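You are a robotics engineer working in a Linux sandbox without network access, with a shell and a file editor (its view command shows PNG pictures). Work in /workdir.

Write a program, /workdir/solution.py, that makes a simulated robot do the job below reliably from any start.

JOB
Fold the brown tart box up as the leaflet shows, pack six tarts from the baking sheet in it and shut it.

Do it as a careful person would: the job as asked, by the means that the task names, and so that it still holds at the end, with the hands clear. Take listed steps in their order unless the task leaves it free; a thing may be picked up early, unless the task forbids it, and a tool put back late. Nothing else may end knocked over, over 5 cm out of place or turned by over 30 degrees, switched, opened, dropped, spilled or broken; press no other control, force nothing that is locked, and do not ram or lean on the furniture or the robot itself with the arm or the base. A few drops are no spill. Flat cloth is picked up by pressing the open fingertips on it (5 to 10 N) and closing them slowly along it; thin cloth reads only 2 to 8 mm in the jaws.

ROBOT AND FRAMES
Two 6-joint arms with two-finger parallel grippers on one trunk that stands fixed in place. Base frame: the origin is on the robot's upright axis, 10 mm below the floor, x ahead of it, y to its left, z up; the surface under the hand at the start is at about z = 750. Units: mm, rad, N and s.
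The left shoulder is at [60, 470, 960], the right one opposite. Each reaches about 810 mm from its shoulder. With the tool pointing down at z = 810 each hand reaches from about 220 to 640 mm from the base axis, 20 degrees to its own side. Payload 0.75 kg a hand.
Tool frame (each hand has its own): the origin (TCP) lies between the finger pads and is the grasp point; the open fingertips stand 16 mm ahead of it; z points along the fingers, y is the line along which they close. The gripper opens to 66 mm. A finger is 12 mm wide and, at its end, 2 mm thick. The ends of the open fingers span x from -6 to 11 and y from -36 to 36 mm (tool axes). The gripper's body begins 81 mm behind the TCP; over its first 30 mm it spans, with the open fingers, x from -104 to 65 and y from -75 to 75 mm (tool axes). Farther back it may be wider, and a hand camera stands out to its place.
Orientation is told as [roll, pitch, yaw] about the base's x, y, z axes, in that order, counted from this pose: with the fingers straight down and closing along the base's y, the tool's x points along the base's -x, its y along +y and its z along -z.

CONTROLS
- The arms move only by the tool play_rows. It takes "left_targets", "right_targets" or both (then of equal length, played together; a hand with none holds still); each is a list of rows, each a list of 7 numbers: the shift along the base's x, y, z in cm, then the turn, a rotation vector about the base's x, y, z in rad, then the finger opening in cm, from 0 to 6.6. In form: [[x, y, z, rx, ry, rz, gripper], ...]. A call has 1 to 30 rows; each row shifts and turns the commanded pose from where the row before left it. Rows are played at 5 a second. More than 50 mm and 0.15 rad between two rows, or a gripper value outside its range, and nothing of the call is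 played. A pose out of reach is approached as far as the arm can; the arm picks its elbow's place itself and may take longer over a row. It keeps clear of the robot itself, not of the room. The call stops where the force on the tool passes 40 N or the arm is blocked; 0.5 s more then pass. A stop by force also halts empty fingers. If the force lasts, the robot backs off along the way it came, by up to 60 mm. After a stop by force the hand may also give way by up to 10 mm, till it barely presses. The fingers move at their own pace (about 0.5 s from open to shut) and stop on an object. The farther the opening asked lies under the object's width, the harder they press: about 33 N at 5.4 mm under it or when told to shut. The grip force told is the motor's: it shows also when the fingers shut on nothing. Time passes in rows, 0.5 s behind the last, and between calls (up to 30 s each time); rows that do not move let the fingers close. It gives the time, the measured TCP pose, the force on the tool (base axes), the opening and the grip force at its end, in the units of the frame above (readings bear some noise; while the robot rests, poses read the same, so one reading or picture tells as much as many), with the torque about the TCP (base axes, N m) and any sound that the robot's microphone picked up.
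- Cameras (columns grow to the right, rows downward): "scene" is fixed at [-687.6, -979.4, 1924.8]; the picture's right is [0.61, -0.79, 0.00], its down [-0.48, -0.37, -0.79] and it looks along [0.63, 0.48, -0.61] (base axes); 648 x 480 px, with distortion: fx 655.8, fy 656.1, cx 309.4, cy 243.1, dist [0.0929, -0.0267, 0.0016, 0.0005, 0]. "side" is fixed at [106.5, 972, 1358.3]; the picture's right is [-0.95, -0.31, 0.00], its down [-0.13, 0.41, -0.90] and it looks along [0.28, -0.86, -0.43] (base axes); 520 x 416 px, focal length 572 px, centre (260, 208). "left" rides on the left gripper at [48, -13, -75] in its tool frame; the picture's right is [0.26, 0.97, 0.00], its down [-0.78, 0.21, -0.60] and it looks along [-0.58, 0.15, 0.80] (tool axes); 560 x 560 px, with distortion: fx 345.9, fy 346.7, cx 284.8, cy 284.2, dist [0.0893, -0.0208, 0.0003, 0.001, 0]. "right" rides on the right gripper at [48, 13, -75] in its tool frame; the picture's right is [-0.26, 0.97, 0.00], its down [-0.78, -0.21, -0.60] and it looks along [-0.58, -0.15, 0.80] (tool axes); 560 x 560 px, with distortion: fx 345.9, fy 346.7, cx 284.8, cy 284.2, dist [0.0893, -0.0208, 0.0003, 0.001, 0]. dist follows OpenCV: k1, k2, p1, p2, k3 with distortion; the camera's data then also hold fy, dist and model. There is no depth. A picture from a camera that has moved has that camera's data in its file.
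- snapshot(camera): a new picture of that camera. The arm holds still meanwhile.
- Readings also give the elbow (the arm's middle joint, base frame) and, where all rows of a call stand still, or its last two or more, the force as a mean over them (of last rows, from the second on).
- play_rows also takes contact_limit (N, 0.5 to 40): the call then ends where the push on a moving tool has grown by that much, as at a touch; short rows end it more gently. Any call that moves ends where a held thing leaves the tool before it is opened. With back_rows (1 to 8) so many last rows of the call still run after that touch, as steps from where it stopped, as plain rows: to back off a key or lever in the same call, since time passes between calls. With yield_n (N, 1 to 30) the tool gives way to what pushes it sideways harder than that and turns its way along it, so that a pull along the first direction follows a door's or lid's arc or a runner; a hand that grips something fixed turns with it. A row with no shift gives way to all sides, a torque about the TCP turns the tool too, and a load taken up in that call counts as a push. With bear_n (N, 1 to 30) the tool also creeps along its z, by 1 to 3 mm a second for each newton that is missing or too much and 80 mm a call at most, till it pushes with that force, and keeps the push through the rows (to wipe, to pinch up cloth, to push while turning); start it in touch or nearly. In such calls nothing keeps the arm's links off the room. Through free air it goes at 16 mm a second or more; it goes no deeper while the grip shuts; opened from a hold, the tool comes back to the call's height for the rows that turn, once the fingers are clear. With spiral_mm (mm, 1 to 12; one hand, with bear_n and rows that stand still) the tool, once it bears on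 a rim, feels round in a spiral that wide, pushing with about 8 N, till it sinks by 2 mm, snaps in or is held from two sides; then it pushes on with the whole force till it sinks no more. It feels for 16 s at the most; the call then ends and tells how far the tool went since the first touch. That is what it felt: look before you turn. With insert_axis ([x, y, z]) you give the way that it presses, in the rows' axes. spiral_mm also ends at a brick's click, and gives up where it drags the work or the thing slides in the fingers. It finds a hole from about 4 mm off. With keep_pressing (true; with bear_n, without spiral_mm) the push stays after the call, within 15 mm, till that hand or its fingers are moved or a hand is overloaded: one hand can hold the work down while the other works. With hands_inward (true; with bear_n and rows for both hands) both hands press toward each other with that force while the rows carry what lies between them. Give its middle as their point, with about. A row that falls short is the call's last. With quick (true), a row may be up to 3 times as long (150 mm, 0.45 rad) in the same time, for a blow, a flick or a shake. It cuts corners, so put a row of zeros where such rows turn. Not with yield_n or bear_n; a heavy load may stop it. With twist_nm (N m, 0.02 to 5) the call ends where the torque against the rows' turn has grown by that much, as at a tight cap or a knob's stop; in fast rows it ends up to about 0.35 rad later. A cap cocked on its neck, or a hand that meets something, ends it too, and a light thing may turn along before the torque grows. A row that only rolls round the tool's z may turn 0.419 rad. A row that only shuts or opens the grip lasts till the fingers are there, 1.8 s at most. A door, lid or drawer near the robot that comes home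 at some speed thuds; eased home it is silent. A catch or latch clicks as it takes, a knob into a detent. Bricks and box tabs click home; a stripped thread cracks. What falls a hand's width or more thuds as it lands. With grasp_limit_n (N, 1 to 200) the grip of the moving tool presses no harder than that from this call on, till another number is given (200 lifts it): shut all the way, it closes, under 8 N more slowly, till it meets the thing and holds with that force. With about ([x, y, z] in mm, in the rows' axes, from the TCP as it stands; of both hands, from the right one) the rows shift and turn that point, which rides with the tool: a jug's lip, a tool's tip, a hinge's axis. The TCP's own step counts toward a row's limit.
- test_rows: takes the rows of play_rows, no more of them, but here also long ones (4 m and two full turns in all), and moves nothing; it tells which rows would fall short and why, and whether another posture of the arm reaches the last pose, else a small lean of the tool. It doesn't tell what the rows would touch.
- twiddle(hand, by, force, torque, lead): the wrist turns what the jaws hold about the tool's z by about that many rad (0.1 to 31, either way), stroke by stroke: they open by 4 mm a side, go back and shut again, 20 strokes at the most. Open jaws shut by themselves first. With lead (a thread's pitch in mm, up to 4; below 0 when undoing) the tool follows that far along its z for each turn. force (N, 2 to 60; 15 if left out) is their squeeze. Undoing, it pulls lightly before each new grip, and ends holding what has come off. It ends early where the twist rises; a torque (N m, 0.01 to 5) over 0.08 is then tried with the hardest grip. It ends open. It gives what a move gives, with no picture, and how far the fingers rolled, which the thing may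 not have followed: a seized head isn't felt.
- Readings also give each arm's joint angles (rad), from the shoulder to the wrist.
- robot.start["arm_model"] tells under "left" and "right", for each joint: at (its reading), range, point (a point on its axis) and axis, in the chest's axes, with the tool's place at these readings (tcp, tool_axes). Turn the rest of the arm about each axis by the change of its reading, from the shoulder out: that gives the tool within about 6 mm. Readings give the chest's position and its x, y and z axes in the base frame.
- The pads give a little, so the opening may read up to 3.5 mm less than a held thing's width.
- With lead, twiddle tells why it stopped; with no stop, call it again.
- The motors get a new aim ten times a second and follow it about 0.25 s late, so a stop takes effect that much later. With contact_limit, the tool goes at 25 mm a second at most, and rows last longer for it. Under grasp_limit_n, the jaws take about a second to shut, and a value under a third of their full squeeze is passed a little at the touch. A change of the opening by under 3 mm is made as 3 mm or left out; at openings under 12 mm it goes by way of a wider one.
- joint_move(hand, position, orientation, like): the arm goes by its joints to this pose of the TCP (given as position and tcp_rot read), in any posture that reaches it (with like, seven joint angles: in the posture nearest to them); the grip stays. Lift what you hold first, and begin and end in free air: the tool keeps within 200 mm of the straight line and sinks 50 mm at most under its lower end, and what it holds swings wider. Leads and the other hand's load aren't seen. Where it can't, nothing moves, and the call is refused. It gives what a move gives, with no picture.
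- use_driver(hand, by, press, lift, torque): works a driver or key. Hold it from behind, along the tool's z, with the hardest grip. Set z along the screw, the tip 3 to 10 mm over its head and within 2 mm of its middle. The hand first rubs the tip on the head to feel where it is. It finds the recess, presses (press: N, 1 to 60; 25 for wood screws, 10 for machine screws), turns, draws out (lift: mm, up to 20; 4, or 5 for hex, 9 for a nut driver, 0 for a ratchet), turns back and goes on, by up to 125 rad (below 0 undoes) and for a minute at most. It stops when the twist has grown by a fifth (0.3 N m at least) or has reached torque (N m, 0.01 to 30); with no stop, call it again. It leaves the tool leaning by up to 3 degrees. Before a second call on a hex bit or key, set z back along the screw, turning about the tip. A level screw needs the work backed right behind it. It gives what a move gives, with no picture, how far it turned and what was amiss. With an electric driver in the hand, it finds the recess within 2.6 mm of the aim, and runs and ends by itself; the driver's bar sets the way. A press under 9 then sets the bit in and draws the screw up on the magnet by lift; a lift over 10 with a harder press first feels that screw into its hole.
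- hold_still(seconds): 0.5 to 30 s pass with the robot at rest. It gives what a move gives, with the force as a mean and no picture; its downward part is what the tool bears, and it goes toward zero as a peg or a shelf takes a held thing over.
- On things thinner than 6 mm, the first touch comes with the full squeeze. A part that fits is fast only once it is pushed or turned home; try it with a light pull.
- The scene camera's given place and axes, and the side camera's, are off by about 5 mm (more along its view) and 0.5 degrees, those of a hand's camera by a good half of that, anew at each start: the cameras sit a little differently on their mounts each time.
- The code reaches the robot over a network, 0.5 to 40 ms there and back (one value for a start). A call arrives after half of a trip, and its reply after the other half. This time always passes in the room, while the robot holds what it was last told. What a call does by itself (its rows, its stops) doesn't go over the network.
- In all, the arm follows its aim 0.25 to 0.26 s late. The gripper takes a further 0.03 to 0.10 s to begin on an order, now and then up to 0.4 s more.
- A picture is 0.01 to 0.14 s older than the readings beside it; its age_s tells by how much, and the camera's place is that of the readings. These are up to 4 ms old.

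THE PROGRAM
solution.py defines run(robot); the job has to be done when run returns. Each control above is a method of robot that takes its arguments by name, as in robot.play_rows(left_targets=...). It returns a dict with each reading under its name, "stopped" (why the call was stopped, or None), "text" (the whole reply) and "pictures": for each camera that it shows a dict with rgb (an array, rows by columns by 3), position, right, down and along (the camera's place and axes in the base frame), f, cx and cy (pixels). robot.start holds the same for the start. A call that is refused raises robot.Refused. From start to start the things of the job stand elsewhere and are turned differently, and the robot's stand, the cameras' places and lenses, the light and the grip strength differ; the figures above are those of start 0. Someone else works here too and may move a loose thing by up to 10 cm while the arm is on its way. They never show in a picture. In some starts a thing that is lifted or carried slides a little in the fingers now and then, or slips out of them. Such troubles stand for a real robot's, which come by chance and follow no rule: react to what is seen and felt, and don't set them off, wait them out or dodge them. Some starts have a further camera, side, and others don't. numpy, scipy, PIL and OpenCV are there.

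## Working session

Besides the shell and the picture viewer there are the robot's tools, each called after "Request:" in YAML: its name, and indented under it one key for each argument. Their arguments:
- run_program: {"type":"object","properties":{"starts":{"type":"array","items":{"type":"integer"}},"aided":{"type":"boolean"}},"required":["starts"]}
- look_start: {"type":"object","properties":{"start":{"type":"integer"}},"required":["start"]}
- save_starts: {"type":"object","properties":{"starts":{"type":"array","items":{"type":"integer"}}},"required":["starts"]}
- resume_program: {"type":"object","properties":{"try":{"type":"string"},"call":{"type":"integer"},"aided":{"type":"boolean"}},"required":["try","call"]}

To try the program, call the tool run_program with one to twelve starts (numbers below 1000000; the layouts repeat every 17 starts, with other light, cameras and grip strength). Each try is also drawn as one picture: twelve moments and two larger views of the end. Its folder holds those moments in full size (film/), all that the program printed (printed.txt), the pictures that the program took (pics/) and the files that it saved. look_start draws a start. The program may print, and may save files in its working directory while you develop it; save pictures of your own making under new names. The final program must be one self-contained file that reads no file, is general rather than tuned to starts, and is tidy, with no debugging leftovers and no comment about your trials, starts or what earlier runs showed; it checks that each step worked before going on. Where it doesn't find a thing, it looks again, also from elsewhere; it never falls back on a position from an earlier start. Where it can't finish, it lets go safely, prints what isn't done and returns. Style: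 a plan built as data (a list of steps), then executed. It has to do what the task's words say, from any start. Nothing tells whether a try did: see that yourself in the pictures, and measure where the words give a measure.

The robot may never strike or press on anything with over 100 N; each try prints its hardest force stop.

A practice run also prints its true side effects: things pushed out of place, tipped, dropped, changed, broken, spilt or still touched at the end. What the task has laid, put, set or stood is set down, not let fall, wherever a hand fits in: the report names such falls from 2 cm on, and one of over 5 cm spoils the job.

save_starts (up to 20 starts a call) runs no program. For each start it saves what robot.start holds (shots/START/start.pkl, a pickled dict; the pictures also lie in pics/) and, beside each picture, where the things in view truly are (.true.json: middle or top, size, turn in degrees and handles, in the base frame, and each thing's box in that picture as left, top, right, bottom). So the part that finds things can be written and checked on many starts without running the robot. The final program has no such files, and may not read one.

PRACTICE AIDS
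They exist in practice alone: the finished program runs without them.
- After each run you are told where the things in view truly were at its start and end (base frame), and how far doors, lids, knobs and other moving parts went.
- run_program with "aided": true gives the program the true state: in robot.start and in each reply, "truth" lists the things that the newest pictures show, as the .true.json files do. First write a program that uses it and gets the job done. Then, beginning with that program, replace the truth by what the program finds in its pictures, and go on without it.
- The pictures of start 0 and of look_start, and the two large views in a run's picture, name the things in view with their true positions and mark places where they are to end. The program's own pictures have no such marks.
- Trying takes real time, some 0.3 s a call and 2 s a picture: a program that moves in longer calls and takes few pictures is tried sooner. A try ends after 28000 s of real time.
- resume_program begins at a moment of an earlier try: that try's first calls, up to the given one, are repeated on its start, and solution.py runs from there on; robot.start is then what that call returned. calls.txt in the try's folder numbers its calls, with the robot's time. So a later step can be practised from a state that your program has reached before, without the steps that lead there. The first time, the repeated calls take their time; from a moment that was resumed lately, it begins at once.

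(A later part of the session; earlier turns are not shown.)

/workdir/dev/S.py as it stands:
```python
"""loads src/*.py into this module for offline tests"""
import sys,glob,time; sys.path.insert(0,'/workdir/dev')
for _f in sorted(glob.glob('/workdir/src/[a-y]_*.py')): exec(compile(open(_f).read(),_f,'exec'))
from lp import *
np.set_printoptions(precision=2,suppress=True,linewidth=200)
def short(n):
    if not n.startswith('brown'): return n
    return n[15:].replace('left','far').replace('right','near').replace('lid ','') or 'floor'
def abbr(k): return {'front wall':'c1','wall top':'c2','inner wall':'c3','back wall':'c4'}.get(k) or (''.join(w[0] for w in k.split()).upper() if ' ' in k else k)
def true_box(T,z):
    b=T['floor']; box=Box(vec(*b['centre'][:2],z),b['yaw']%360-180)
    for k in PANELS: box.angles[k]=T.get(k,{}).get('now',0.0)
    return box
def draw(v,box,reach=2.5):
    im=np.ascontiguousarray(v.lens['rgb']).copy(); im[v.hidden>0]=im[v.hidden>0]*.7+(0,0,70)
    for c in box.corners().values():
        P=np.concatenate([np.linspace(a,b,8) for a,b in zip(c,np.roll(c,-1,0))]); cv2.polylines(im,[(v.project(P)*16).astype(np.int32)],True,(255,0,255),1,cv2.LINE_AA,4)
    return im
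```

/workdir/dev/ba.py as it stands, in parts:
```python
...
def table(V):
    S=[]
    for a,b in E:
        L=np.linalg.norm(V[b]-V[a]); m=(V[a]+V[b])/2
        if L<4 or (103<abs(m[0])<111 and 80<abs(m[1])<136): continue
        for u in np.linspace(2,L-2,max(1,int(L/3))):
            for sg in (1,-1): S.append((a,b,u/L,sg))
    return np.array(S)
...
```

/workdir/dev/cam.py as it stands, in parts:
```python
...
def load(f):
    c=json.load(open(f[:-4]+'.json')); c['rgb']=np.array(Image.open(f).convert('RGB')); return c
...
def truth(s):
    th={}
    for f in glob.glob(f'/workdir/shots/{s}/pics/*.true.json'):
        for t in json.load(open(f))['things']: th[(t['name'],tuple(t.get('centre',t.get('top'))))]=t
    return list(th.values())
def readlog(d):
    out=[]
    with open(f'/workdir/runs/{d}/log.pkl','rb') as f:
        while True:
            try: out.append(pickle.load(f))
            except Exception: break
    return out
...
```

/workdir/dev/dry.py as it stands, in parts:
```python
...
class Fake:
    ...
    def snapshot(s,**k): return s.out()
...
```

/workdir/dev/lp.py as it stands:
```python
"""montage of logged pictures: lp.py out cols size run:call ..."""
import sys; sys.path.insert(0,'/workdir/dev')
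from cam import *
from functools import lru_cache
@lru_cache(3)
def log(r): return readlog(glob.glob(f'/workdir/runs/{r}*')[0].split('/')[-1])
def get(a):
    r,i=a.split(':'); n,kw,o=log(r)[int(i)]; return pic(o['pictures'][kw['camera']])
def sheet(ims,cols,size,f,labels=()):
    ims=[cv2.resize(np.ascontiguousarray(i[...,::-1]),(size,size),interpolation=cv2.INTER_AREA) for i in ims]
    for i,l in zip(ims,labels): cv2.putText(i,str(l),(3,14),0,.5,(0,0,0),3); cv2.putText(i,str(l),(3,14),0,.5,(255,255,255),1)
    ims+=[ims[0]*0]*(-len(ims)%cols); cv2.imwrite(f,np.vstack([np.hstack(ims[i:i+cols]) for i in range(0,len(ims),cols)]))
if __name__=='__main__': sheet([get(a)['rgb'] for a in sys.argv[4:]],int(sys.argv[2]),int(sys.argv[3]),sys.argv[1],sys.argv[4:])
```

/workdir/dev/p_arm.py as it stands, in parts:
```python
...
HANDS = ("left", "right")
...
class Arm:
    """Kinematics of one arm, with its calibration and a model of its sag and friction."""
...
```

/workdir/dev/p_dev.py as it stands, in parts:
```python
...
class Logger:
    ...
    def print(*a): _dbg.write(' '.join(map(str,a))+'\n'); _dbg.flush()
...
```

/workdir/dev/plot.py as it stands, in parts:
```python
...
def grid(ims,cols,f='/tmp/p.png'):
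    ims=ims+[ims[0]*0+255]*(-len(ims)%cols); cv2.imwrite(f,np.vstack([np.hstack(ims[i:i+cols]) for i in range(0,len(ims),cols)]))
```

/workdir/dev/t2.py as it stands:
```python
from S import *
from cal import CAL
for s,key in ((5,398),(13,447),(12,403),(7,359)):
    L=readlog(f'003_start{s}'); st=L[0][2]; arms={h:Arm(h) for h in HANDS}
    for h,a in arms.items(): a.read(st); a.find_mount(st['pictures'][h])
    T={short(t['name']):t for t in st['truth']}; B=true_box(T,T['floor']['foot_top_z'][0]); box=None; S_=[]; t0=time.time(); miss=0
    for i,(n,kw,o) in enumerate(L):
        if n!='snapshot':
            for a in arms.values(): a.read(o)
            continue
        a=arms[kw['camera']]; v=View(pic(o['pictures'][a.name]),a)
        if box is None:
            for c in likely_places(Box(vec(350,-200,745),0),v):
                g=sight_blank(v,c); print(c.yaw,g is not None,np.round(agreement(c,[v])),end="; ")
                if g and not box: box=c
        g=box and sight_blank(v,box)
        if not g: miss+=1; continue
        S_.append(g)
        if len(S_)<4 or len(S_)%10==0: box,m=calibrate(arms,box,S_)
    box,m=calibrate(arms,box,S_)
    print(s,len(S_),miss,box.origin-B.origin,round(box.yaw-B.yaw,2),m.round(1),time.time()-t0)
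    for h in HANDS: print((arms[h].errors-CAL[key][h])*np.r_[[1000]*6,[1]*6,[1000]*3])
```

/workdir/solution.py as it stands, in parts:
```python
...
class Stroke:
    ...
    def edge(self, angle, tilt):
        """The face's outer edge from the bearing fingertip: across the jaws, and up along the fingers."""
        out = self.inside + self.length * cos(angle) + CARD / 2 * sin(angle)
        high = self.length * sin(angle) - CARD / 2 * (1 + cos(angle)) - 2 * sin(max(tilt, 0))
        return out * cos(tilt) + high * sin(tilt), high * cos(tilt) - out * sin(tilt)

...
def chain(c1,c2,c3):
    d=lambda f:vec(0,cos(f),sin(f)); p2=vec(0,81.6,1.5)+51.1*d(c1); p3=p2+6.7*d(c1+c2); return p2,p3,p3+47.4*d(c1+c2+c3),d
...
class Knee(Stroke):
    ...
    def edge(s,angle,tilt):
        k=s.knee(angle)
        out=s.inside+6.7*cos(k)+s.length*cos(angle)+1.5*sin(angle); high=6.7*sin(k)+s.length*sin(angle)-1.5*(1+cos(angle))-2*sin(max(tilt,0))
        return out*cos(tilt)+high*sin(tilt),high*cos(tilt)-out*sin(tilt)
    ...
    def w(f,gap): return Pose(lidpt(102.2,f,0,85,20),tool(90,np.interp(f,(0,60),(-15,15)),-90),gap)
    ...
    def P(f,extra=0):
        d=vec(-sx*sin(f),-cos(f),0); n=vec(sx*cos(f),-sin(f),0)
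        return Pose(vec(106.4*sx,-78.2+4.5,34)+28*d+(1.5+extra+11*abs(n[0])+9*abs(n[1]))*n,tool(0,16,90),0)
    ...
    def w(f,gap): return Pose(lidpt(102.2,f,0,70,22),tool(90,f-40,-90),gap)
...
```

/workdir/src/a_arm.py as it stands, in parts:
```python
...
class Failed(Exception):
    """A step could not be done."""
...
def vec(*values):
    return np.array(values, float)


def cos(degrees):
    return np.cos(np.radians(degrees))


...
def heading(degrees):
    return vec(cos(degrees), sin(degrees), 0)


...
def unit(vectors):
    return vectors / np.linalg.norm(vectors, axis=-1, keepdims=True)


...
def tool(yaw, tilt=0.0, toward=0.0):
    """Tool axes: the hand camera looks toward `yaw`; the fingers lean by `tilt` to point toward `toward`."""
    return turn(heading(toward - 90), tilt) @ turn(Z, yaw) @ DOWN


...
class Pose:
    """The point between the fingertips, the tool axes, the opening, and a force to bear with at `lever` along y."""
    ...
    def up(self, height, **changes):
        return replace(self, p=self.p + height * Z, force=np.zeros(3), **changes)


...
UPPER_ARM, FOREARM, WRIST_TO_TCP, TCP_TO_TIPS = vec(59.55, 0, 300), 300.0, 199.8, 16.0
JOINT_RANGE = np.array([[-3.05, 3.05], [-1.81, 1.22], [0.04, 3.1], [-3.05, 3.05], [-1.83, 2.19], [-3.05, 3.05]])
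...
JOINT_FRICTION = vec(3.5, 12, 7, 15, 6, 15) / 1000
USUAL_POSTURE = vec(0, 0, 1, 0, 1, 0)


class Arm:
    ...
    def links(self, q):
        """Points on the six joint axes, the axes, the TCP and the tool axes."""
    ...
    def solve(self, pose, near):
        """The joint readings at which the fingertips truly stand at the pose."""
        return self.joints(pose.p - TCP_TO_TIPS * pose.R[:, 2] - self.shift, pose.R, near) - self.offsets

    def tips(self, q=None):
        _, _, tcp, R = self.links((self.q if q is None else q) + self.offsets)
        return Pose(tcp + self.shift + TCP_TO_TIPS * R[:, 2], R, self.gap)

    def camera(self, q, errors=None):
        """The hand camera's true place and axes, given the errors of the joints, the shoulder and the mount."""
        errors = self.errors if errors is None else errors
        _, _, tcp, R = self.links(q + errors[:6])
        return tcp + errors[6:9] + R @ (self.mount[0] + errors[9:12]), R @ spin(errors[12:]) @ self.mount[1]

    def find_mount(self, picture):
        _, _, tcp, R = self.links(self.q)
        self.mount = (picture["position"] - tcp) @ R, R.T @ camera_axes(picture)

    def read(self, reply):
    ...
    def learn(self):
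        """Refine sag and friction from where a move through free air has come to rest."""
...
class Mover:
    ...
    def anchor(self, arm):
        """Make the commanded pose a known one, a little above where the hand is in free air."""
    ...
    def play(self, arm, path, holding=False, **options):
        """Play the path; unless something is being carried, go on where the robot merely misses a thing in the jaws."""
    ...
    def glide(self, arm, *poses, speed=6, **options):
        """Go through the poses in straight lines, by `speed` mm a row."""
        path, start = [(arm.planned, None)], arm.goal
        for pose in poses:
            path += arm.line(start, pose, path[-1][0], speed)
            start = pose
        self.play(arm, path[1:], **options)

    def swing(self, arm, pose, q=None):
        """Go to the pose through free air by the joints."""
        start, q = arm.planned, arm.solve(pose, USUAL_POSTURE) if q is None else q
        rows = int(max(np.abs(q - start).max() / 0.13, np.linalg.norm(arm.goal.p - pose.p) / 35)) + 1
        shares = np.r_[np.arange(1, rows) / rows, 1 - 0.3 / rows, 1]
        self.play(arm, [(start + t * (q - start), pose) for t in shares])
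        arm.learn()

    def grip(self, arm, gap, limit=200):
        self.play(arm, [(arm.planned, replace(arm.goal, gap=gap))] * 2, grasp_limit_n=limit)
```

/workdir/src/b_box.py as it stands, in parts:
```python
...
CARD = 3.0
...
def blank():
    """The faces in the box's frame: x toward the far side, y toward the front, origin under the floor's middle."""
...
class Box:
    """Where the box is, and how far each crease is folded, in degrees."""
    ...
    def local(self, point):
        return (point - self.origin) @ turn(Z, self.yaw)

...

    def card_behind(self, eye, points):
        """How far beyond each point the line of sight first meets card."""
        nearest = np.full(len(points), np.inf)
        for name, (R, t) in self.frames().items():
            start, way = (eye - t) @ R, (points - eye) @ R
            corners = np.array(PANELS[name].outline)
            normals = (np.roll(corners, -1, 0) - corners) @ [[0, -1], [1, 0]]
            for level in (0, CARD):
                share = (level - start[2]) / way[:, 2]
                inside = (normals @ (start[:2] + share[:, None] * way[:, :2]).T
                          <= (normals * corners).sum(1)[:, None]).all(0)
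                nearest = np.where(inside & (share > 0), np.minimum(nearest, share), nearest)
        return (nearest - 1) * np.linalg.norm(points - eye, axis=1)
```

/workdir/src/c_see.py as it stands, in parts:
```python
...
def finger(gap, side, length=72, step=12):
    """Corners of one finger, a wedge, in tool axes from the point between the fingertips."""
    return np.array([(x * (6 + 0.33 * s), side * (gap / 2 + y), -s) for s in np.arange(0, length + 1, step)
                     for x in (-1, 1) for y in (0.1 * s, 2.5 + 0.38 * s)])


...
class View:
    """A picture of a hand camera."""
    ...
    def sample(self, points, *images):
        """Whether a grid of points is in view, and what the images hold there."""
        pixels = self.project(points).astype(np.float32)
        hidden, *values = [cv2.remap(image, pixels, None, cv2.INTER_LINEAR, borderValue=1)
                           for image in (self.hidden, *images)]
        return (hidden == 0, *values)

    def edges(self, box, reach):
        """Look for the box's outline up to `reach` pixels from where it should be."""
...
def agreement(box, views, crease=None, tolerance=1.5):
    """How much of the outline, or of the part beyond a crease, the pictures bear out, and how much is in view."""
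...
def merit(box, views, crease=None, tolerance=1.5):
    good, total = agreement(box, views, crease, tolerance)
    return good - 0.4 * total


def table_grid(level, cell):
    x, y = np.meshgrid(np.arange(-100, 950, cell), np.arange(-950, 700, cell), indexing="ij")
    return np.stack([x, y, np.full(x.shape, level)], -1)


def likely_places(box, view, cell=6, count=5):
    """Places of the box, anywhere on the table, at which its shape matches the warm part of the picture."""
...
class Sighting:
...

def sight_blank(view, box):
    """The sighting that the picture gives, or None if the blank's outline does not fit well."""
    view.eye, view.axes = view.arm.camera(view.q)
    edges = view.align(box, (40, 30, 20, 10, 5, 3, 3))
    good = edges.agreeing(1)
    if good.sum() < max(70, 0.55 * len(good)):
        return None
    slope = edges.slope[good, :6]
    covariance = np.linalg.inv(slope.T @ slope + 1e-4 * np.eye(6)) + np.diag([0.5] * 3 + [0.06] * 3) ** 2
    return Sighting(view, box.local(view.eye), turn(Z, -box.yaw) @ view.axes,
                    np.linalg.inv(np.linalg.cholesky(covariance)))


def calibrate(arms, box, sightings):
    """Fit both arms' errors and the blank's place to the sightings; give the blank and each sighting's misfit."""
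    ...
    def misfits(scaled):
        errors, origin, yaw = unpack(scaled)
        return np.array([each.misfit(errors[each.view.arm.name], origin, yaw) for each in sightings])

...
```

```bash
cd /workdir/dev; sed -i "s/^        a=arms\[kw/        if kw['camera'] not in HANDS: continue\n        a=arms[kw/" t2.py; python3 t2.py
```

```text
0 False [67. 74.]; -180 False [38. 74.]; -85 False [35. 75.]; 90 False [42. 76.]; 45 False [ 7. 87.]; 5 True [118. 136.]; 90 False [ 62. 229.]; -175 False [ 51. 122.]; -85 False [ 35. 111.]; 145 False [ 61. 359.]; 5 46 10 [-1.81  1.88 -0.25] -0.05 [ 1.9  3.8  1.9  1.7  1.8  5.5 27.8  7.1  4.9  3.6  3.9  2.1  1.6  5.   5.3  2.7  2.3  4.1  1.7  0.6  1.6  1.3  1.4  1.9  2.2  3.3  1.9  3.7  4.9  1.9  2.2  1.9  1.3  2.1  1.3  1.4  1.4  3.4  1.3
  7.1  2.2  1.7  5.6  1.3  1.1  2. ] 7.319912672042847
[-4.64  0.3  -0.6  -0.55  0.48 -1.4  -3.82 -0.05 -0.19  0.16  0.43  0.1   0.27  0.74 -0.05]
[ 2.35  2.09 -2.14 -0.07  1.55  0.36 -0.43  1.3  -0.42 -0.23 -0.34 -0.25 -0.71  0.89  0.03]
0 True [153. 202.]; -175 False [ 46. 189.]; 95 False [ 74. 502.]; 35 False [ 34. 218.]; -85 False [ 56. 469.]; 13 44 12 [3.04 3.38 0.8 ] -0.26 [2.2 2.4 5.2 2.  1.1 1.6 2.6 1.1 2.5 3.  2.3 2.  3.3 3.6 4.8 2.4 2.6 1.8 1.1 1.8 1.9 1.9 3.  2.3 4.7 3.6 1.2 2.7 2.2 3.1 3.3 3.  1.5 2.2 1.2 2.9 2.8 1.3 1.4 1.9 2.4 1.2 1.8 1.8] 6.784531116485596
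[-3.07  7.02 -1.63  0.71 -1.96 -1.19  1.4   1.97  3.87 -0.39 -0.29 -0.06 -0.35  1.1   0.06]
[ 2.26  0.19  0.83  0.21 -0.56  0.4   3.58  3.62  1.64 -0.59  0.14  0.42  0.69  0.5  -0.03]
165 False [37. 77.]; -15 False [38. 46.]; -105 False [11. 99.]; 75 False [ 27. 100.]; 150 False [14. 58.]; -15 True [ 94. 145.]; 165 True [ 87. 157.]; 75 False [ 40. 124.]; 150 False [ 18. 140.]; -105 False [ 33. 113.]; 12 34 22 [ 3.64  1.48 -0.43] -0.07 [5.8 2.9 3.1 1.8 3.1 5.  3.2 2.4 4.  2.3 2.4 3.2 2.1 2.6 1.8 3.  2.8 4.2 4.3 2.  3.  1.  1.  1.4 1.7 0.7 1.1 1.7 0.9 2.8 2.  1.8 0.9 2. ] 6.515206575393677
[ 1.1   4.14 -3.77  0.36  0.34 -1.36  3.9   2.4   0.05 -0.14 -0.17 -0.15 -0.63 -0.18  0.04]
[-3.22  3.82 -3.4  -0.08  1.37 -0.4   2.2   2.24  0.26 -0.15 -0.17  0.04 -0.57 -0.16  0.01]
0 True [133. 143.]; -180 False [ 55. 144.]; -55 False [ 78. 502.]; -90 False [ 28. 119.]; 95 False [ 46. 102.]; 7 48 8 [ 2.95  1.06 -0.3 ] -0.56 [1.  1.  1.2 3.3 4.8 1.8 2.6 1.5 3.8 1.7 2.2 0.9 3.2 1.8 2.3 0.9 1.9 4.5 2.  1.4 0.8 4.6 1.5 2.2 3.5 2.8 2.9 1.5 1.4 1.1 1.1 1.5 1.2 3.8 1.8 3.1 2.1 2.8 1.5 1.3 1.5 1.1 3.7 2.3 1.6 1.6 2.  1.7] 7.112951040267944
[ 4.61  1.75  0.2  -0.33 -2.45  0.02  5.94  2.48  0.54 -0.22  0.06  0.3  -0.77  0.89 -0.  ]
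[-4.39  1.78 -1.09 -0.71 -0.56  0.65  1.52  3.13 -0.19 -0.11 -0.28 -0.21 -0.47  0.97  0.03]
```

```bash
cd /workdir && cat > src/d_room.py <<'E'


# ---------------------------------------------------------------- the room

CELL = 5.0
ROBOT_FRONT, ROBOT_DECK = 174.0, 850.0
LEAFLET_HEIGHT, SHEET_HEIGHT = 290.0, 30.0


def signed_distance(region):
    outside, inside = (cv2.distanceTransform(part.astype(np.uint8), cv2.DIST_L2, 5) for part in (~region, region))
    return CELL * np.clip(outside - inside, -1000, 1000)


class Room:
    """The table's level, and maps of the distance from the leaflet, the baking sheet and the table's edge."""

    def __init__(self, level):
        self.level, self.grid = level, table_grid(level, CELL)
        self.from_leaflet = 480 - self.grid[..., 0]
        self.from_sheet = np.full(self.grid.shape[:2], -100.0)
        self.from_edge = self.from_sheet.copy()

    def at(self, distances, points):
        cells = np.clip(np.round((points - self.grid[0, 0])[:, :2] / CELL), 0, np.array(distances.shape) - 1)
        return distances[tuple(cells.astype(int).T)]

    def clearance(self, points):
        height = points[:, 2] - self.level
        return min(np.maximum(self.at(self.from_leaflet, points) + 0.2 * height, height - LEAFLET_HEIGHT).min(),
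                   np.maximum(self.at(self.from_sheet, points), height - SHEET_HEIGHT).min())
E
cat > src/e_bench.py <<'E'


# ---------------------------------------------------------------- moving among things

def block(*spans):
    return np.array(list(itertools.product(*(np.linspace(a, b, int((b - a) / 40) + 2) for a, b in spans))))


HAND_BODY = np.r_[block((-30, 30), (-75, 75), (-151, -97)), block((-106, -40), (-22, 22), (-151, -104)),
                  block((40, 65), (-25, 25), (-111, -84)), block((-30, 30), (-32, 32), (-246, -190))]


def hand_points(pose):
    return pose.p + np.r_[HAND_BODY, finger(pose.gap, 1, step=36), finger(pose.gap, -1, step=36)] @ pose.R.T


def aimed(place, target, yaw):
    """An open hand at the place whose camera has the target in clear view."""
    way = unit(target - 50 * heading(yaw) - place)
    return Pose(place, tool(yaw, np.degrees(np.arccos(-way[2])), np.degrees(np.arctan2(way[1], way[0]))), 66)


class Bench(Mover):
    """The robot at its table: it knows the room and the box, and finds ways clear of them."""

    def __init__(self, robot):
        super().__init__(robot)
        self.left, self.right = self.arms["left"], self.arms["right"]
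        self.room, self.box = Room(745.0), None
        for arm in self.arms.values():
            arm.find_mount(self.robot.snapshot(camera=arm.name)["pictures"][arm.name])
            self.anchor(arm)

    def other(self, arm):
        return self.left if arm is self.right else self.right

    def clearance(self, arm, q, gap):
        """How far the hand is from the things on the table and from the robot's own deck."""
        _, _, tcp, R = arm.links(q)
        as_read = hand_points(Pose(tcp + TCP_TO_TIPS * R[:, 2], R, gap))
        return min(self.room.clearance(hand_points(replace(arm.tips(q), gap=gap))),
                   np.maximum(as_read[:, 0] - ROBOT_FRONT, as_read[:, 2] - ROBOT_DECK).min())

    def free_air(self, arm, q):
        points = hand_points(arm.tips(q))
        gaps = [self.clearance(arm, q, arm.gap), points[:, 2].min() - self.room.level - 10,
                cdist(points, hand_points(self.other(arm).tips())).min() - 20]
        if self.box:
            card = self.box.cloud()
            gaps.append(np.maximum(cdist(points[:, :2], card[:, :2]) - 20, points[:, 2:] - card[:, 2]).min())
        return min(gaps)

    def travel(self, arm, pose, near=USUAL_POSTURE):
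        """Go to the pose by the joints, with the arm raised on the way as far as is needed."""
        if not arm.anchored:
            self.anchor(arm)
        start, goal = arm.planned, arm.solve(pose, near)
        wanted = min(25, self.free_air(arm, start), self.free_air(arm, goal)) - 3
        routes = []
        for lift in (0, 0.1, 0.2, 0.35, 0.5):
            raised = [np.clip(q - lift * vec(0, 1, 0.3, 0, 0, 0), *JOINT_RANGE.T) for q in (start, goal)] if lift else []
            route = [start, *raised, goal]
            room = min(self.free_air(arm, q) for a, b in zip(route, route[1:])
                       for q in np.linspace(a, b, int(np.abs(b - a) @ [12, 12, 10, 4, 4, 2]) + 2))
            routes.append((room, -lift, route))
            if room >= wanted:
                break
        self.swing(arm, max(routes)[2], pose)

    def park(self, arm):
        pose = Pose(vec(300, -400 * arm.side, self.room.level + 260), tool(20 * arm.side), 66)
        if np.linalg.norm(arm.goal.p - pose.p) > 40:
            self.travel(arm, pose)

    def picture(self, arm):
        return View(self.robot.snapshot(camera=arm.name)["pictures"][arm.name], arm)

    def view_from(self, arm, pose):
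        self.travel(arm, pose)
        return self.picture(arm)

    def comfortable(self, arm, pose):
        try:
            q = arm.solve(pose, USUAL_POSTURE)
        except Unreachable:
            return False
        return arm.ease(q) > 10 and self.clearance(arm, q, pose.gap) > 20

    # ------------------------------------------------------------ the first look round

    def overviews(self, arm):
        places = {"right": ((230, -250, 0), (330, -520, 80), (240, -480, 0), (400, -60, -90), (260, -60, 10)),
                  "left": ((330, 420, -70), (250, 300, 0), (270, 100, 0), (430, 50, 50))}
        return [Pose(vec(x, y, self.room.level + 290), tool(yaw), 66) for x, y, yaw in places[arm.name]]

    def calibration_poses(self, arm, view, count):
        """Poses as unlike each other as can be, from which much of the blank's outline is seen."""
        options, trial = [], copy.copy(view)
        for x, y, height, yaw in itertools.product((250, 340, 430), range(-550, 351, 100), (130, 250), range(-135, 136, 45)):
            place = vec(x, y, self.room.level + height)
            along = np.clip(0.6 * self.box.local(place)[1], -200, 90)
            pose = aimed(place, self.box.origin + along * heading(self.box.yaw + 90), yaw)
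            if pose.R[2, 2] < -cos(48) and self.comfortable(arm, pose):
                q = arm.solve(pose, USUAL_POSTURE)
                trial.eye, trial.axes = arm.camera(q)
                if abs(q[3]) < 1.6 and abs(q[5]) < 2.2 and trial.edges(self.box, 1).trust.sum() > 170:
                    options.append((q * [3, 1.5, 1.5, 1.5, 1.5, 1], pose))
        chosen = options[:1]
        while len(chosen) < min(count, len(options)):
            chosen.append(max(options, key=lambda option: min(np.linalg.norm(option[0] - q) for q, _ in chosen)))
        return [pose for _, pose in sorted(chosen, key=lambda option: option[0][5])]

    def find_blank(self, views):
        """The best of the places at which the pictures may show the flat blank."""
        places = [(merit(place, [view]), place) for view in views
                  for place in likely_places(Box(vec(350, -200, self.room.level), 0), view) if sight_blank(view, place)]
        if not places:
            raise Failed("the flat box is not to be seen")
        return max(places, key=lambda place: place[0])[1]

    def survey(self):
        """Find the blank, calibrate both arms on its outline, and map the table."""
        views, sightings, self.box = [], [], None
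        for arm in (self.right, self.left):
            self.park(self.other(arm))
            first = [self.view_from(arm, pose) for pose in self.overviews(arm)]
            self.box = self.box or self.find_blank(first)
            poses = self.calibration_poses(arm, first[0], 9)
            for view in itertools.chain(first, (self.view_from(arm, pose) for pose in poses)):
                views.append(view)
                if sighting := sight_blank(view, self.box):
                    sightings.append(sighting)
                    self.box, misfits = calibrate(self.arms, self.box, sightings)
        self.views, self.sightings, self.misfits = views, sightings, misfits
E
python3 - <<'E'
s=open('/workdir/src/a_arm.py').read()
old=s[s.index('    def swing('):s.index('    def grip(')]
s=s.replace(old,'''    def swing(self, arm, route, pose):
        """Go through free air along the postures of the route, the last of which gives the pose."""
        postures = route[:1]
        for q in route[1:]:
            way = np.linalg.norm(arm.tips(q).p - arm.tips(postures[-1]).p)
            postures += list(np.linspace(postures[-1], q, int(max(np.abs(q - postures[-1]).max() / 0.13, way / 35)) + 2))[1:]
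        postures.insert(-1, 0.3 * postures[-2] + 0.7 * postures[-1])
        self.play(arm, [(q, pose) for q in postures[1:]])
        arm.learn()

''')
s=s.replace('''    def tips(self''','''    def ease(self, q):
        """Roughly how many mm the hand may still move before it is out of reach or the wrist has to flip."""
        q = q + self.offsets
        stretch = np.linalg.norm(self.links(q)[0][3] - self.shoulder)
        return min(2 * (598 - stretch), 200 * (abs(q[4]) - 0.2), 200 * (q - JOINT_RANGE[:, 0]).min() - 10,
                   200 * (JOINT_RANGE[:, 1] - q).min() - 10)

    def tips(self''')
open('/workdir/src/a_arm.py','w').write(s)
s=open('/workdir/src/b_box.py').read()
s=s.replace('''    def card_behind(''','''    def cloud(self):
        """Points spread over the edges and the diagonals of all faces."""
        return np.concatenate([np.linspace(a, b, int(np.linalg.norm(b - a) / 35) + 1, endpoint=False)
                               for corners in self.corners().values() for a, b in itertools.combinations(corners, 2)]
                              + list(self.corners().values()))

    def card_behind(''')
open('/workdir/src/b_box.py','w').write(s)
E
cat > src/z_dev.py <<'E'


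# ---------------------------------------------------------------- DEV ONLY
import os, pickle, time, traceback, builtins
np.set_printoptions(precision=1, suppress=True, linewidth=200)
def short(n):
    if not n.startswith('brown'): return n
    return n[15:].replace('left','far').replace('right','near').replace('lid ','') or 'floor'
def abbr(k): return {'front wall':'c1','wall top':'c2','inner wall':'c3','back wall':'c4'}.get(k) or (''.join(w[0] for w in k.split()).upper() if ' ' in k else k)
class Logger:
    def __init__(s,robot):
        s._r=robot; s.start=robot.start; s.Refused=robot.Refused; s._f=open('log.pkl','wb'); s.n=0; s.truth={}; s.old={}; s._put('start',{},robot.start)
    def _put(s,name,kw,o):
        for t in o.get('truth',[]): s.truth[short(t['name'])]=t
        for l in o['text'].split('\n') if name not in ('start','snapshot') else []:
            if l and not l.startswith(('left_','right_','clock','chest','right joints','left joints','stops so')): dbg(f'#{s.n} TEXT',l[:130])
        e={k:v for k,v in o.items() if k not in('pictures','text')}
        e['pictures']={c:{**p,'rgb':cv2.imencode('.jpg',p['rgb'],[1,97,cv2.IMWRITE_JPEG_SAMPLING_FACTOR,cv2.IMWRITE_JPEG_SAMPLING_FACTOR_444])[1]} for c,p in o.get('pictures',{}).items()}
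        pickle.dump((name,kw,e),s._f); s._f.flush()
    def __getattr__(s,name):
        def f(**kw):
            s.n+=1
            o=getattr(s._r,name)(**kw); s._put(name,kw,o); return o
        return f
    def state(s):
        if 'floor' not in s.truth: return ''
        b=s.truth['floor']; now={k:round(t['now']) for k,t in s.truth.items() if 'now' in t}; now['box']=(*map(int,b['centre'][:2]),round((b['yaw'])%360-180))+((b['tilt'],) if b['tilt'] else ()); old=s.old; s.old=now
        return ' '.join(f"{abbr(k)}={v}".replace(' ','') for k,v in now.items() if old.get(k,0)!=v)
_dbg=open('dbg.txt','w')
def dbg(*a): _dbg.write(' '.join(map(str,a))+'\n'); _dbg.flush()
E
cat > dev/r1.py <<'E'
def run(robot):
    m=Bench(Logger(robot)); t0=time.time(); m.survey()
    dbg(m.box.origin,round(m.box.yaw,1),m.robot.state(),len(m.views),[sum(s.view.arm is a for s in m.sightings) for a in (m.right,m.left)],m.misfits.round(),round(time.time()-t0))
    a=m.right; m.park(m.left); m.room=Room(m.box.origin[2])
    p=Pose(vec(0,-60,CARD),tool(20),66); P=m.box.place(p); m.travel(a,P.up(70)); m.glide(a,P.up(3),speed=12); m.glide(a,P,replace(P,force=-12*Z),speed=4)
    B=Box(m.box.origin+vec(-10,-40,0),m.box.yaw*.7); Q=B.place(p); m.glide(a,replace(Q,force=-12*Z),speed=8); dbg('drag',B.origin,round(B.yaw),a.force,a.tips().p-Q.p); m.glide(a,Q.up(80),speed=12); m.picture(a); dbg(m.robot.state())
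E
cat > dev/mk.sh <<'E'
cd /workdir; cat src/[a-z]_*.py $(for f in "$@"; do echo dev/$f; done) > solution.py
E
cat > dev/last.sh <<'E'
cd /workdir; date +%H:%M; n=${1:-$(ls runs | tail -1 | cut -c1-3)}; for d in runs/${n}*; do echo "== ${d#runs/}"; cat $d/dbg.txt | tr -s ' ' | sed 's/\.0,/,/g; s/\.0\]/]/g; s/\. / /g; s/\.\]/]/g; s/\[ /[/g'; done
E
sh dev/mk.sh r1.py; python3 -m pyflakes solution.py 2>/dev/null | head; python3 -c "import ast;ast.parse(open('solution.py').read())"
```

```text
(no output)
```

Request:
run_program:
  starts: [6]
  aided: true

```text
start 6: the program crashed; ended at 14 s after 11 calls; force stops 0; side effects: none; picture: runs/056_start6/film.png
truly, at the start (base frame, mm): brown tart box middle [261.0, -219.0, 747.0], turned -179.0 degrees; tart middle [373.0, 194.0, 760.0], turned -57.0 degrees; brown tart box inside top [261.0, -221.0, 749.0], turned -179.0 degrees; tart middle [422.0, 251.0, 760.0], turned 17.0 degrees; tart middle [391.0, 80.0, 760.0], turned -94.0 degrees; tart middle [488.0, 194.0, 760.0], turned 54.0 degrees; tart middle [324.0, 137.0, 760.0], turned -131.0 degrees; tart middle [440.0, 137.0, 760.0], turned -20.0 degrees; baking sheet middle [406.0, 166.0, 751.0], turned -41.0 degrees; brown tart box inner wall middle [259.0, -55.0, 747.0], turned to -0.0 degrees (shut 90.0, open 0.0); brown tart box wall top middle [259.0, -83.0, 747.0], turned to -0.0 degrees (shut 90.0, open 0.0); brown tart box front wall middle [260.0, -112.0, 747.0], turned to -0.0 degrees (shut 90.0, open 0.0); brown tart box left front ear middle [392.0, -110.0, 747.0], turned to -0.0 degrees (shut 90.0, open 0.0); brown tart box left side middle [393.0, -217.0, 747.0], turned to 0.0 degrees (shut 90.0, open 0.0); brown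 tart box back wall middle [263.0, -327.0, 747.0], turned to -0.0 degrees (shut 90.0, open 0.0); brown tart box left back ear middle [395.0, -324.0, 747.0], turned to 0.0 degrees (shut 90.0, open 0.0)
truly, at the end (base frame, mm): brown tart box middle [261.0, -219.0, 747.0], turned -179.0 degrees; tart middle [373.0, 194.0, 760.0], turned -57.0 degrees; tart middle [422.0, 251.0, 760.0], turned 17.0 degrees; tart middle [391.0, 80.0, 760.0], turned -94.0 degrees; tart middle [488.0, 194.0, 760.0], turned 54.0 degrees; tart middle [324.0, 137.0, 760.0], turned -131.0 degrees; tart middle [440.0, 137.0, 760.0], turned -20.0 degrees; brown tart box lid flap middle [266.0, -526.0, 747.0], turned to 0.0 degrees (shut 90.0, open 0.0); brown tart box lid middle [264.0, -429.0, 747.0], turned to 0.0 degrees (shut 90.0, open 0.0); brown tart box left lid wing middle [386.0, -430.0, 747.0], turned to 0.0 degrees (shut 90.0, open 0.0); brown tart box back wall middle [263.0, -327.0, 747.0], turned to -0.0 degrees (shut 90.0, open 0.0); baking sheet middle [406.0, 166.0, 751.0], turned -41.0 degrees; brown tart box left back ear middle [395.0, -324.0, 747.0], turned to 0.0 degrees (shut 90.0, open 0.0); brown tart box left side middle [393.0, -217.0, 747.0], turned to 0.0 degrees (shut 90.0, open 0.0)
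truly, parts that move: brown tart box inner wall turns from 90 (shut) to 0 (open) degrees: -0 at the start, -0 to -0 on the way, -0 at the end; brown tart box wall top turns from 90 (shut) to 0 (open) degrees: -0 at the start, -0 to -0 on the way, -0 at the end; brown tart box front wall turns from 90 (shut) to 0 (open) degrees: -0 at the start, -0 to -0 on the way, -0 at the end; brown tart box left front ear turns from 90 (shut) to 0 (open) degrees: -0 at the start, -0 to -0 on the way, -0 at the end; brown tart box left side turns from 90 (shut) to 0 (open) degrees: 0 at the start, 0 to 0 on the way, 0 at the end; brown tart box back wall turns from 90 (shut) to 0 (open) degrees: -0 at the start, -0 to -0 on the way, -0 at the end; brown tart box left back ear turns from 90 (shut) to 0 (open) degrees: 0 at the start, 0 to 0 on the way, 0 at the end; brown tart box lid turns from 90 (shut) to 0 (open) degrees: 0 at the start, 0 to 0 on the way, 0 at the end
Traceback (most recent call last):
  File "solution.py", line 822, in run
    m=Bench(Logger(robot)); t0=time.time(); m.survey()
                                            ~~~~~~~~^^
  File "solution.py", line 782, in survey
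    first = [self.view_from(arm, pose) for pose in self.overviews(arm)]
             ~~~~~~~~~~~~~~^^^^^^^^^^^
  File "solution.py", line 735, in view_from
    self.travel(arm, pose)
    ~~~~~~~~~~~^^^^^^^^^^^
  File "solution.py", line 713, in travel
    start, goal = arm.planned, arm.solve(pose, near)
                               ~~~~~~~~~^^^^^^^^^^^^
  File "solution.py", line 143, in solve
    return self.joints(pose.p - TCP_TO_TIPS * pose.R[:, 2] - self.shift, pose.R, near) - self.offsets
           ~~~~~~~~~~~^^^^^^^^^^^^^^^^^^^^^^^^^^^^^^^^^^^^^^^^^^^^^^^^^^^^^^^^^^^^^^^^
  File "solution.py", line 125, in joints
    raise Unreachable
<run_path>.Unreachable
```

```bash
cd /workdir && sh dev/last.sh
```

```text
11:30
== 056_start6
```

```bash
cd /workdir && sed -i 's/(400, -60, -90)/(370, -90, -90)/; s/(430, 50, 50)/(400, 120, 50)/' src/e_bench.py && cd dev && python3 - <<'E'
from S import *
m=Bench.__new__(Bench); m.arms={h:Arm(h) for h in HANDS}; m.room=Room(745.)
st=pickle.load(open('/workdir/shots/5/start.pkl','rb'))
for h,a in m.arms.items():
    a.read(st); a.find_mount(st['pictures'][h]); v=View(st['pictures'][h],a)
    print([round(a.ease(a.solve(p,USUAL_POSTURE))) for p in m.overviews(a)])
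    for b in ((261,-219,1),(328,-305,-24),(447,-167,-5),(362,-92,28)):
        m.box=Box(vec(*b[:2],745),b[2]); t=time.time(); P=m.calibration_poses(a,v,9); print(h,len(P),round(time.time()-t,1),[(*p.p[:2].astype(int).tolist(),round(np.degrees(np.arccos(-p.R[2,2])))) for p in P])
E
cd ..; sh dev/mk.sh r1.py
```

```text
[123, 122, 106, 60]
left 9 0.2 [(250, 50, 45), (340, 50, 31), (340, -50, 26), (250, 50, 31), (250, 150, 43), (250, -50, 26), (340, 150, 47), (250, 50, 30), (250, -50, 11)]
left 9 0.2 [(430, 50, 44), (340, 50, 44), (250, -50, 39), (340, -50, 47), (340, -50, 27), (250, 50, 45), (340, 50, 48), (340, -50, 35), (250, -50, 36)]
left 9 0.3 [(430, 150, 39), (340, 150, 44), (430, 50, 24), (250, -50, 44), (430, 50, 20), (340, 150, 43), (340, 50, 26), (340, 50, 47), (250, 50, 39)]
left 9 0.3 [(250, 250, 45), (430, 150, 31), (250, 150, 33), (250, -50, 45), (250, 250, 46), (340, 50, 14), (250, 50, 19), (250, 150, 39), (250, 150, 45)]
[123, 123, 108, 56, 95]
right 9 0.6 [(250, -350, 11), (340, -450, 19), (250, -550, 47), (340, -550, 39), (250, -550, 35), (250, -250, 12), (250, -50, 11), (340, -350, 37), (340, -150, 32)]
right 9 0.7 [(250, -550, 29), (250, -450, 9), (340, -550, 34), (250, -250, 20), (250, -550, 31), (340, -150, 9), (340, -350, 17), (250, -450, 25), (250, -50, 32)]
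right 9 0.7 [(250, -150, 43), (340, -450, 35), (340, -350, 29), (250, -550, 46), (340, -250, 39), (250, -50, 33), (430, -150, 7), (430, -450, 32), (250, -350, 41)]
right 9 0.6 [(430, -450, 28), (430, -150, 5), (340, -250, 23), (250, -450, 46), (250, -50, 21), (250, -350, 39), (250, -150, 26), (250, 50, 19), (430, -350, 33)]
```

Request:
run_program:
  starts: [6]
  aided: true

```text
start 6: the program ran to its end; ended at 128 s after 68 calls; force stops 0; side effects: none; picture: runs/057_start6/film.png
truly, at the start (base frame, mm): brown tart box middle [261.0, -219.0, 747.0], turned -179.0 degrees; tart middle [373.0, 194.0, 760.0], turned -57.0 degrees; brown tart box inside top [261.0, -221.0, 749.0], turned -179.0 degrees; tart middle [422.0, 251.0, 760.0], turned 17.0 degrees; tart middle [391.0, 80.0, 760.0], turned -94.0 degrees; tart middle [488.0, 194.0, 760.0], turned 54.0 degrees; tart middle [324.0, 137.0, 760.0], turned -131.0 degrees; tart middle [440.0, 137.0, 760.0], turned -20.0 degrees; baking sheet middle [406.0, 166.0, 751.0], turned -41.0 degrees; brown tart box inner wall middle [259.0, -55.0, 747.0], turned to -0.0 degrees (shut 90.0, open 0.0); brown tart box wall top middle [259.0, -83.0, 747.0], turned to -0.0 degrees (shut 90.0, open 0.0); brown tart box front wall middle [260.0, -112.0, 747.0], turned to -0.0 degrees (shut 90.0, open 0.0); brown tart box left front ear middle [392.0, -110.0, 747.0], turned to -0.0 degrees (shut 90.0, open 0.0); brown tart box left side middle [393.0, -217.0, 747.0], turned to 0.0 degrees (shut 90.0, open 0.0); brown tart box back wall middle [263.0, -327.0, 747.0], turned to -0.0 degrees (shut 90.0, open 0.0); brown tart box left back ear middle [395.0, -324.0, 747.0], turned to 0.0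 degrees (shut 90.0, open 0.0)
truly, at the end (base frame, mm): brown tart box middle [256.0, -246.0, 747.0], turned -179.0 degrees; tart middle [373.0, 194.0, 760.0], turned -57.0 degrees; brown tart box inside top [256.0, -248.0, 749.0], turned -179.0 degrees; tart middle [422.0, 251.0, 760.0], turned 17.0 degrees; tart middle [391.0, 80.0, 760.0], turned -94.0 degrees; tart middle [488.0, 194.0, 760.0], turned 54.0 degrees; tart middle [324.0, 137.0, 760.0], turned -131.0 degrees; tart middle [440.0, 137.0, 760.0], turned -20.0 degrees; brown tart box back wall middle [258.0, -353.0, 747.0], turned to 0.0 degrees (shut 90.0, open 0.0); brown tart box lid middle [259.0, -455.0, 747.0], turned to -0.0 degrees (shut 90.0, open 0.0); brown tart box left back ear middle [390.0, -350.0, 747.0], turned to 0.0 degrees (shut 90.0, open 0.0); brown tart box left side middle [388.0, -244.0, 747.0], turned to 0.0 degrees (shut 90.0, open 0.0); brown tart box front wall middle [254.0, -139.0, 747.0], turned to -0.0 degrees (shut 90.0, open 0.0); brown tart box left lid wing middle [381.0, -456.0, 747.0], turned to 0.0 degrees (shut 90.0, open 0.0); brown tart box wall top middle [253.0, -110.0, 747.0], turned to 0.0 degrees (shut 90.0, open 0.0); brown tart box left front ear middle [386.0, -136.0, 747.0], turned to 0.0 degrees (shut 90.0, open 0.0)
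truly, parts that move: brown tart box inner wall turns from 90 (shut) to 0 (open) degrees: -0 at the start, -0 to -0 on the way, -0 at the end; brown tart box wall top turns from 90 (shut) to 0 (open) degrees: -0 at the start, -0 to -0 on the way, 0 at the end; brown tart box front wall turns from 90 (shut) to 0 (open) degrees: -0 at the start, -0 to -0 on the way, -0 at the end; brown tart box left front ear turns from 90 (shut) to 0 (open) degrees: -0 at the start, -0 to -0 on the way, 0 at the end; brown tart box left side turns from 90 (shut) to 0 (open) degrees: 0 at the start, 0 to 0 on the way, 0 at the end; brown tart box back wall turns from 90 (shut) to 0 (open) degrees: -0 at the start, -0 to -0 on the way, 0 at the end; brown tart box left back ear turns from 90 (shut) to 0 (open) degrees: 0 at the start, 0 to 0 on the way, 0 at the end; brown tart box lid turns from 90 (shut) to 0 (open) degrees: 0 at the start, 0 to 0 on the way, -0 at the end
```

```bash
cd /workdir && sh dev/last.sh
```

```text
11:32
== 057_start6
[266.7 -222.8 743.3] 0.3 box=(261,-219,1) 27 [7, 4] [2 3 4 1 4 3 2 2 3 5 17] 88
drag [256.7 -262.8 743.3] 0 [4.6 8.9 10.7] [2 5.7 -0.7]
box=(256,-246,1)
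```

```bash
cd /workdir/dev && cat >> S.py <<'E'
def views_of(d,upto=None):
    L=readlog(d); st=L[0][2]; arms={h:Arm(h) for h in HANDS}; V=[]; T={}
    for h,a in arms.items(): a.read(st); a.find_mount(st['pictures'][h])
    for i,(n,kw,o) in enumerate(L[:upto]):
        for t in o.get('truth',[]): T[short(t['name'])]=t
        if n!='snapshot':
            for a in arms.values(): a.read(o)
        elif i>4 and kw['camera'] in HANDS: a=arms[kw['camera']]; v=View(pic(o['pictures'][a.name]),a); v.i=i; v.T=dict(T); v.truth=o.get('truth',[]); V.append(v)
    return arms,V
E
python3 - <<'E'
from S import *
arms,V=views_of('057_start6'); box=Box(vec(266,-222,744),0); S_=[]; ims=[];lab=[]
for v in V[:27]:
    g=sight_blank(v,box); ims.append(draw(v,box)); lab.append(f'{v.i} {g is not None} %.0f/%.0f'%agreement(box,[v],None,1))
    if g: S_.append(g); box,m=calibrate(arms,box,S_)
sheet(ims,7,260,'/tmp/m.jpg',lab)
E
```

```text
(no output)
```

View /tmp/m.jpg

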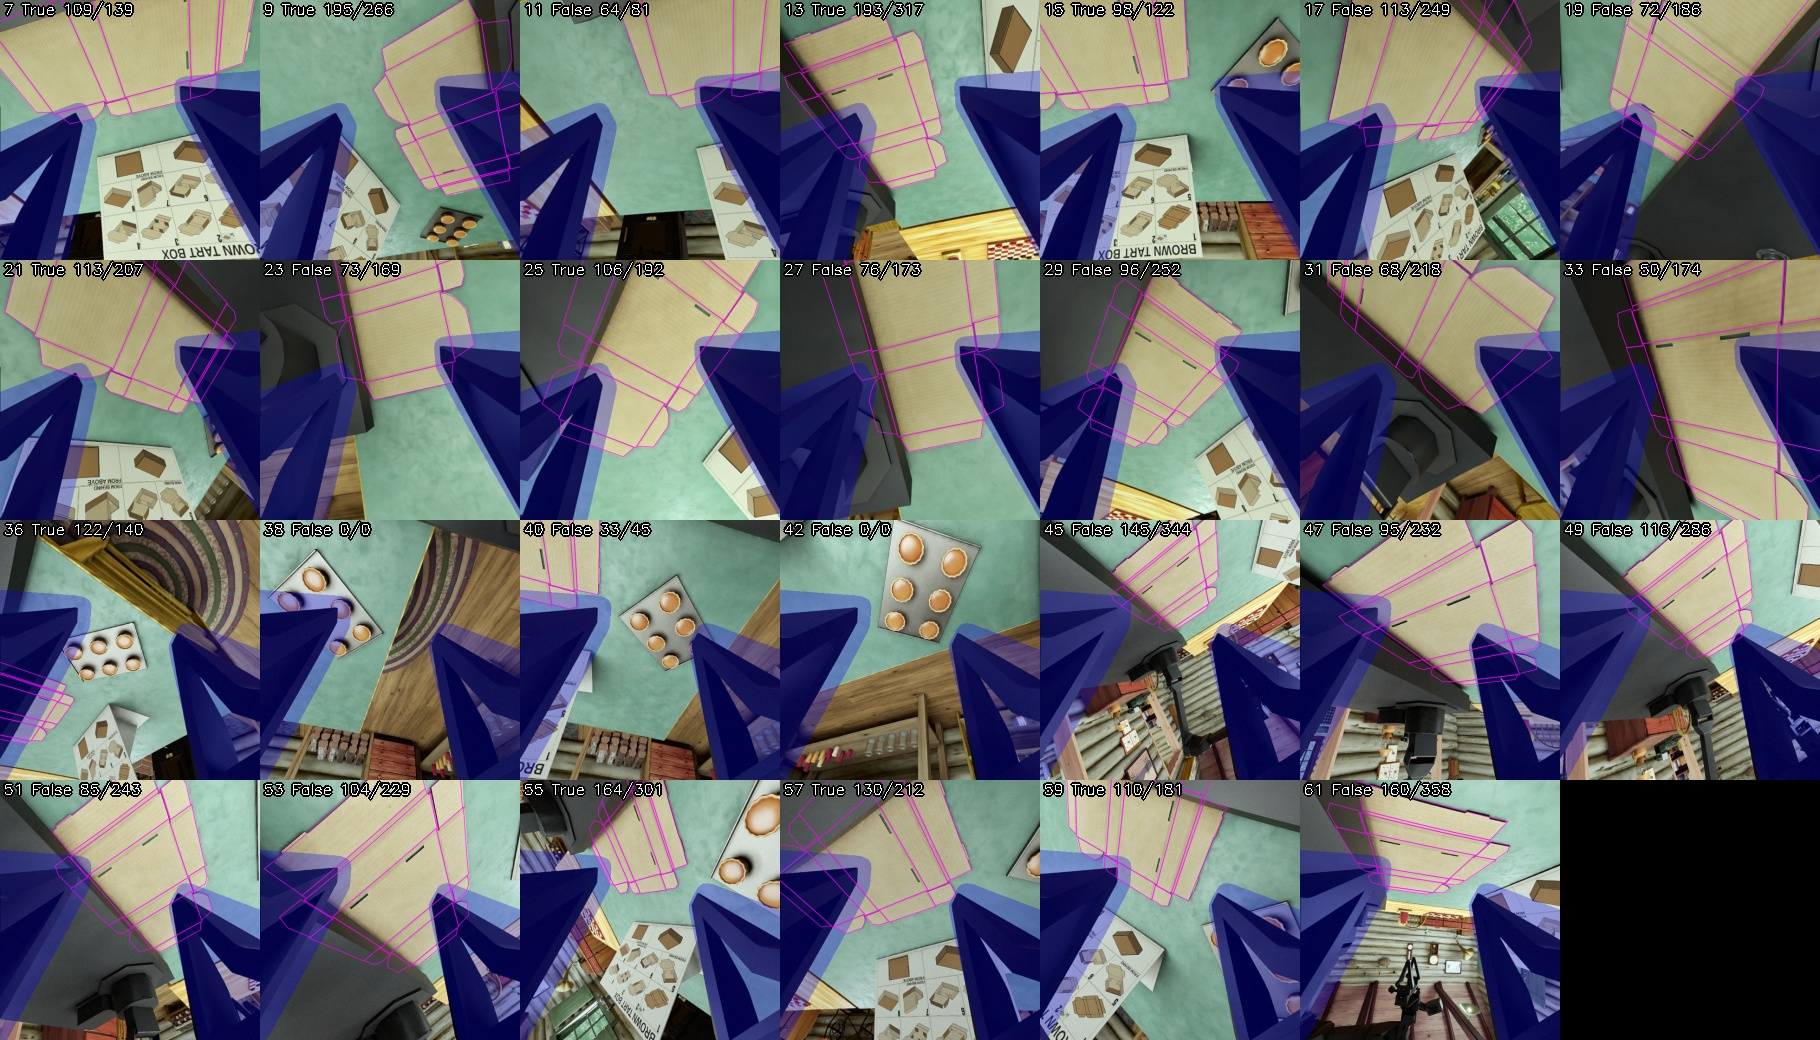

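```bash
cd /workdir && python3 - <<'E'
s=open('src/c_see.py').read()
s=s.replace('''        return (hidden == 0, *values)''','''        share = np.clip((ROBOT_DECK - points[..., 2]) / (self.eye[2] - points[..., 2]), 0, 1)
        past_deck = points[..., 0] + share * np.minimum(self.eye[0] - points[..., 0], 0) > ROBOT_FRONT - 10
        return ((hidden == 0) & past_deck, *values)''')
open('src/c_see.py','w').write(s)
s=open('src/d_room.py').read().replace("ROBOT_FRONT, ROBOT_DECK = 174.0, 850.0\n","")
open('src/d_room.py','w').write(s)
s=open('src/a_arm.py').read().replace("USUAL_POSTURE = vec(0, 0, 1, 0, 1, 0)\n","USUAL_POSTURE = vec(0, 0, 1, 0, 1, 0)\nROBOT_FRONT, ROBOT_DECK = 174.0, 850.0\n")
open('src/a_arm.py','w').write(s)
s=open('src/e_bench.py').read()
s=s.replace('''                if abs(q[3]) < 1.6 and abs(q[5]) < 2.2 and trial.edges(self.box, 1).trust.sum() > 170:
                    options.append((q * [3, 1.5, 1.5, 1.5, 1.5, 1], pose))
''','''                if abs(q[3]) < 1.6 and abs(q[5]) < 2.2 and looseness(trial.edges(self.box, 1).slope).trace() < 0.25:
                    options.append((q * [3, 1.5, 1.5, 1.5, 1.5, 1], pose))
''')
open('src/e_bench.py','w').write(s)
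s=open('src/c_see.py').read()
s=s.replace('''    slope = edges.slope[good, :6]
    covariance = np.linalg.inv(slope.T @ slope + 1e-4 * np.eye(6)) + np''','''    covariance = looseness(edges.slope[good]) + np''').replace('''def sight_blank(''','''def looseness(slope):
    """The covariance of the box's shift and turn that these outline points leave, if each is a pixel off."""
    return np.linalg.inv(slope[:, :6].T @ slope[:, :6] + 1e-4 * np.eye(6))


def sight_blank(''')
open('src/c_see.py','w').write(s)
E
cd dev; python3 - <<'E'
from S import *
arms,V=views_of('057_start6'); box=Box(vec(266,-222,744),0); S_=[]; lab=[]
for v in V[:27]:
    g=sight_blank(v,box); lab.append(f'{v.i} {g is not None} %.0f/%.0f'%agreement(box,[v],None,1)+' %.2f'%looseness(v.edges(box,1).slope).trace())
    if g: S_.append(g); box,m=calibrate(arms,box,S_)
print(lab,m.round(),box.origin)
E
```

```text
['7 True 113/139 1.10', '9 True 198/236 0.23', '11 False 62/81 15.15', '13 True 193/255 0.91', '15 True 97/122 11.64', '17 True 118/179 0.19', '19 True 74/109 0.96', '21 True 117/147 0.58', '23 True 76/102 2.15', '25 True 110/130 2.47', '27 True 76/101 3.44', '29 True 90/183 2.30', '31 False 66/84 0.42', '33 False 51/71 1.11', '36 True 120/140 59.14', '38 False 0/0 50000.18', '40 False 35/45 6888.24', '42 False 0/0 50000.12', '45 True 183/243 4.36', '47 True 94/144 0.44', '49 True 139/188 2.51', '51 True 111/142 2.40', '53 True 100/136 1.09', '55 True 159/212 3.84', '57 True 135/154 5.17', '59 True 127/163 4.23', '61 False 192/296 1.22'] [ 3.  4.  3.  4.  1. 24.  3.  2.  4.  3. 35.  2.  2.  2.  2.  1.  1.  3.  3.  2.] [ 265.68 -219.69  746.04]
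```

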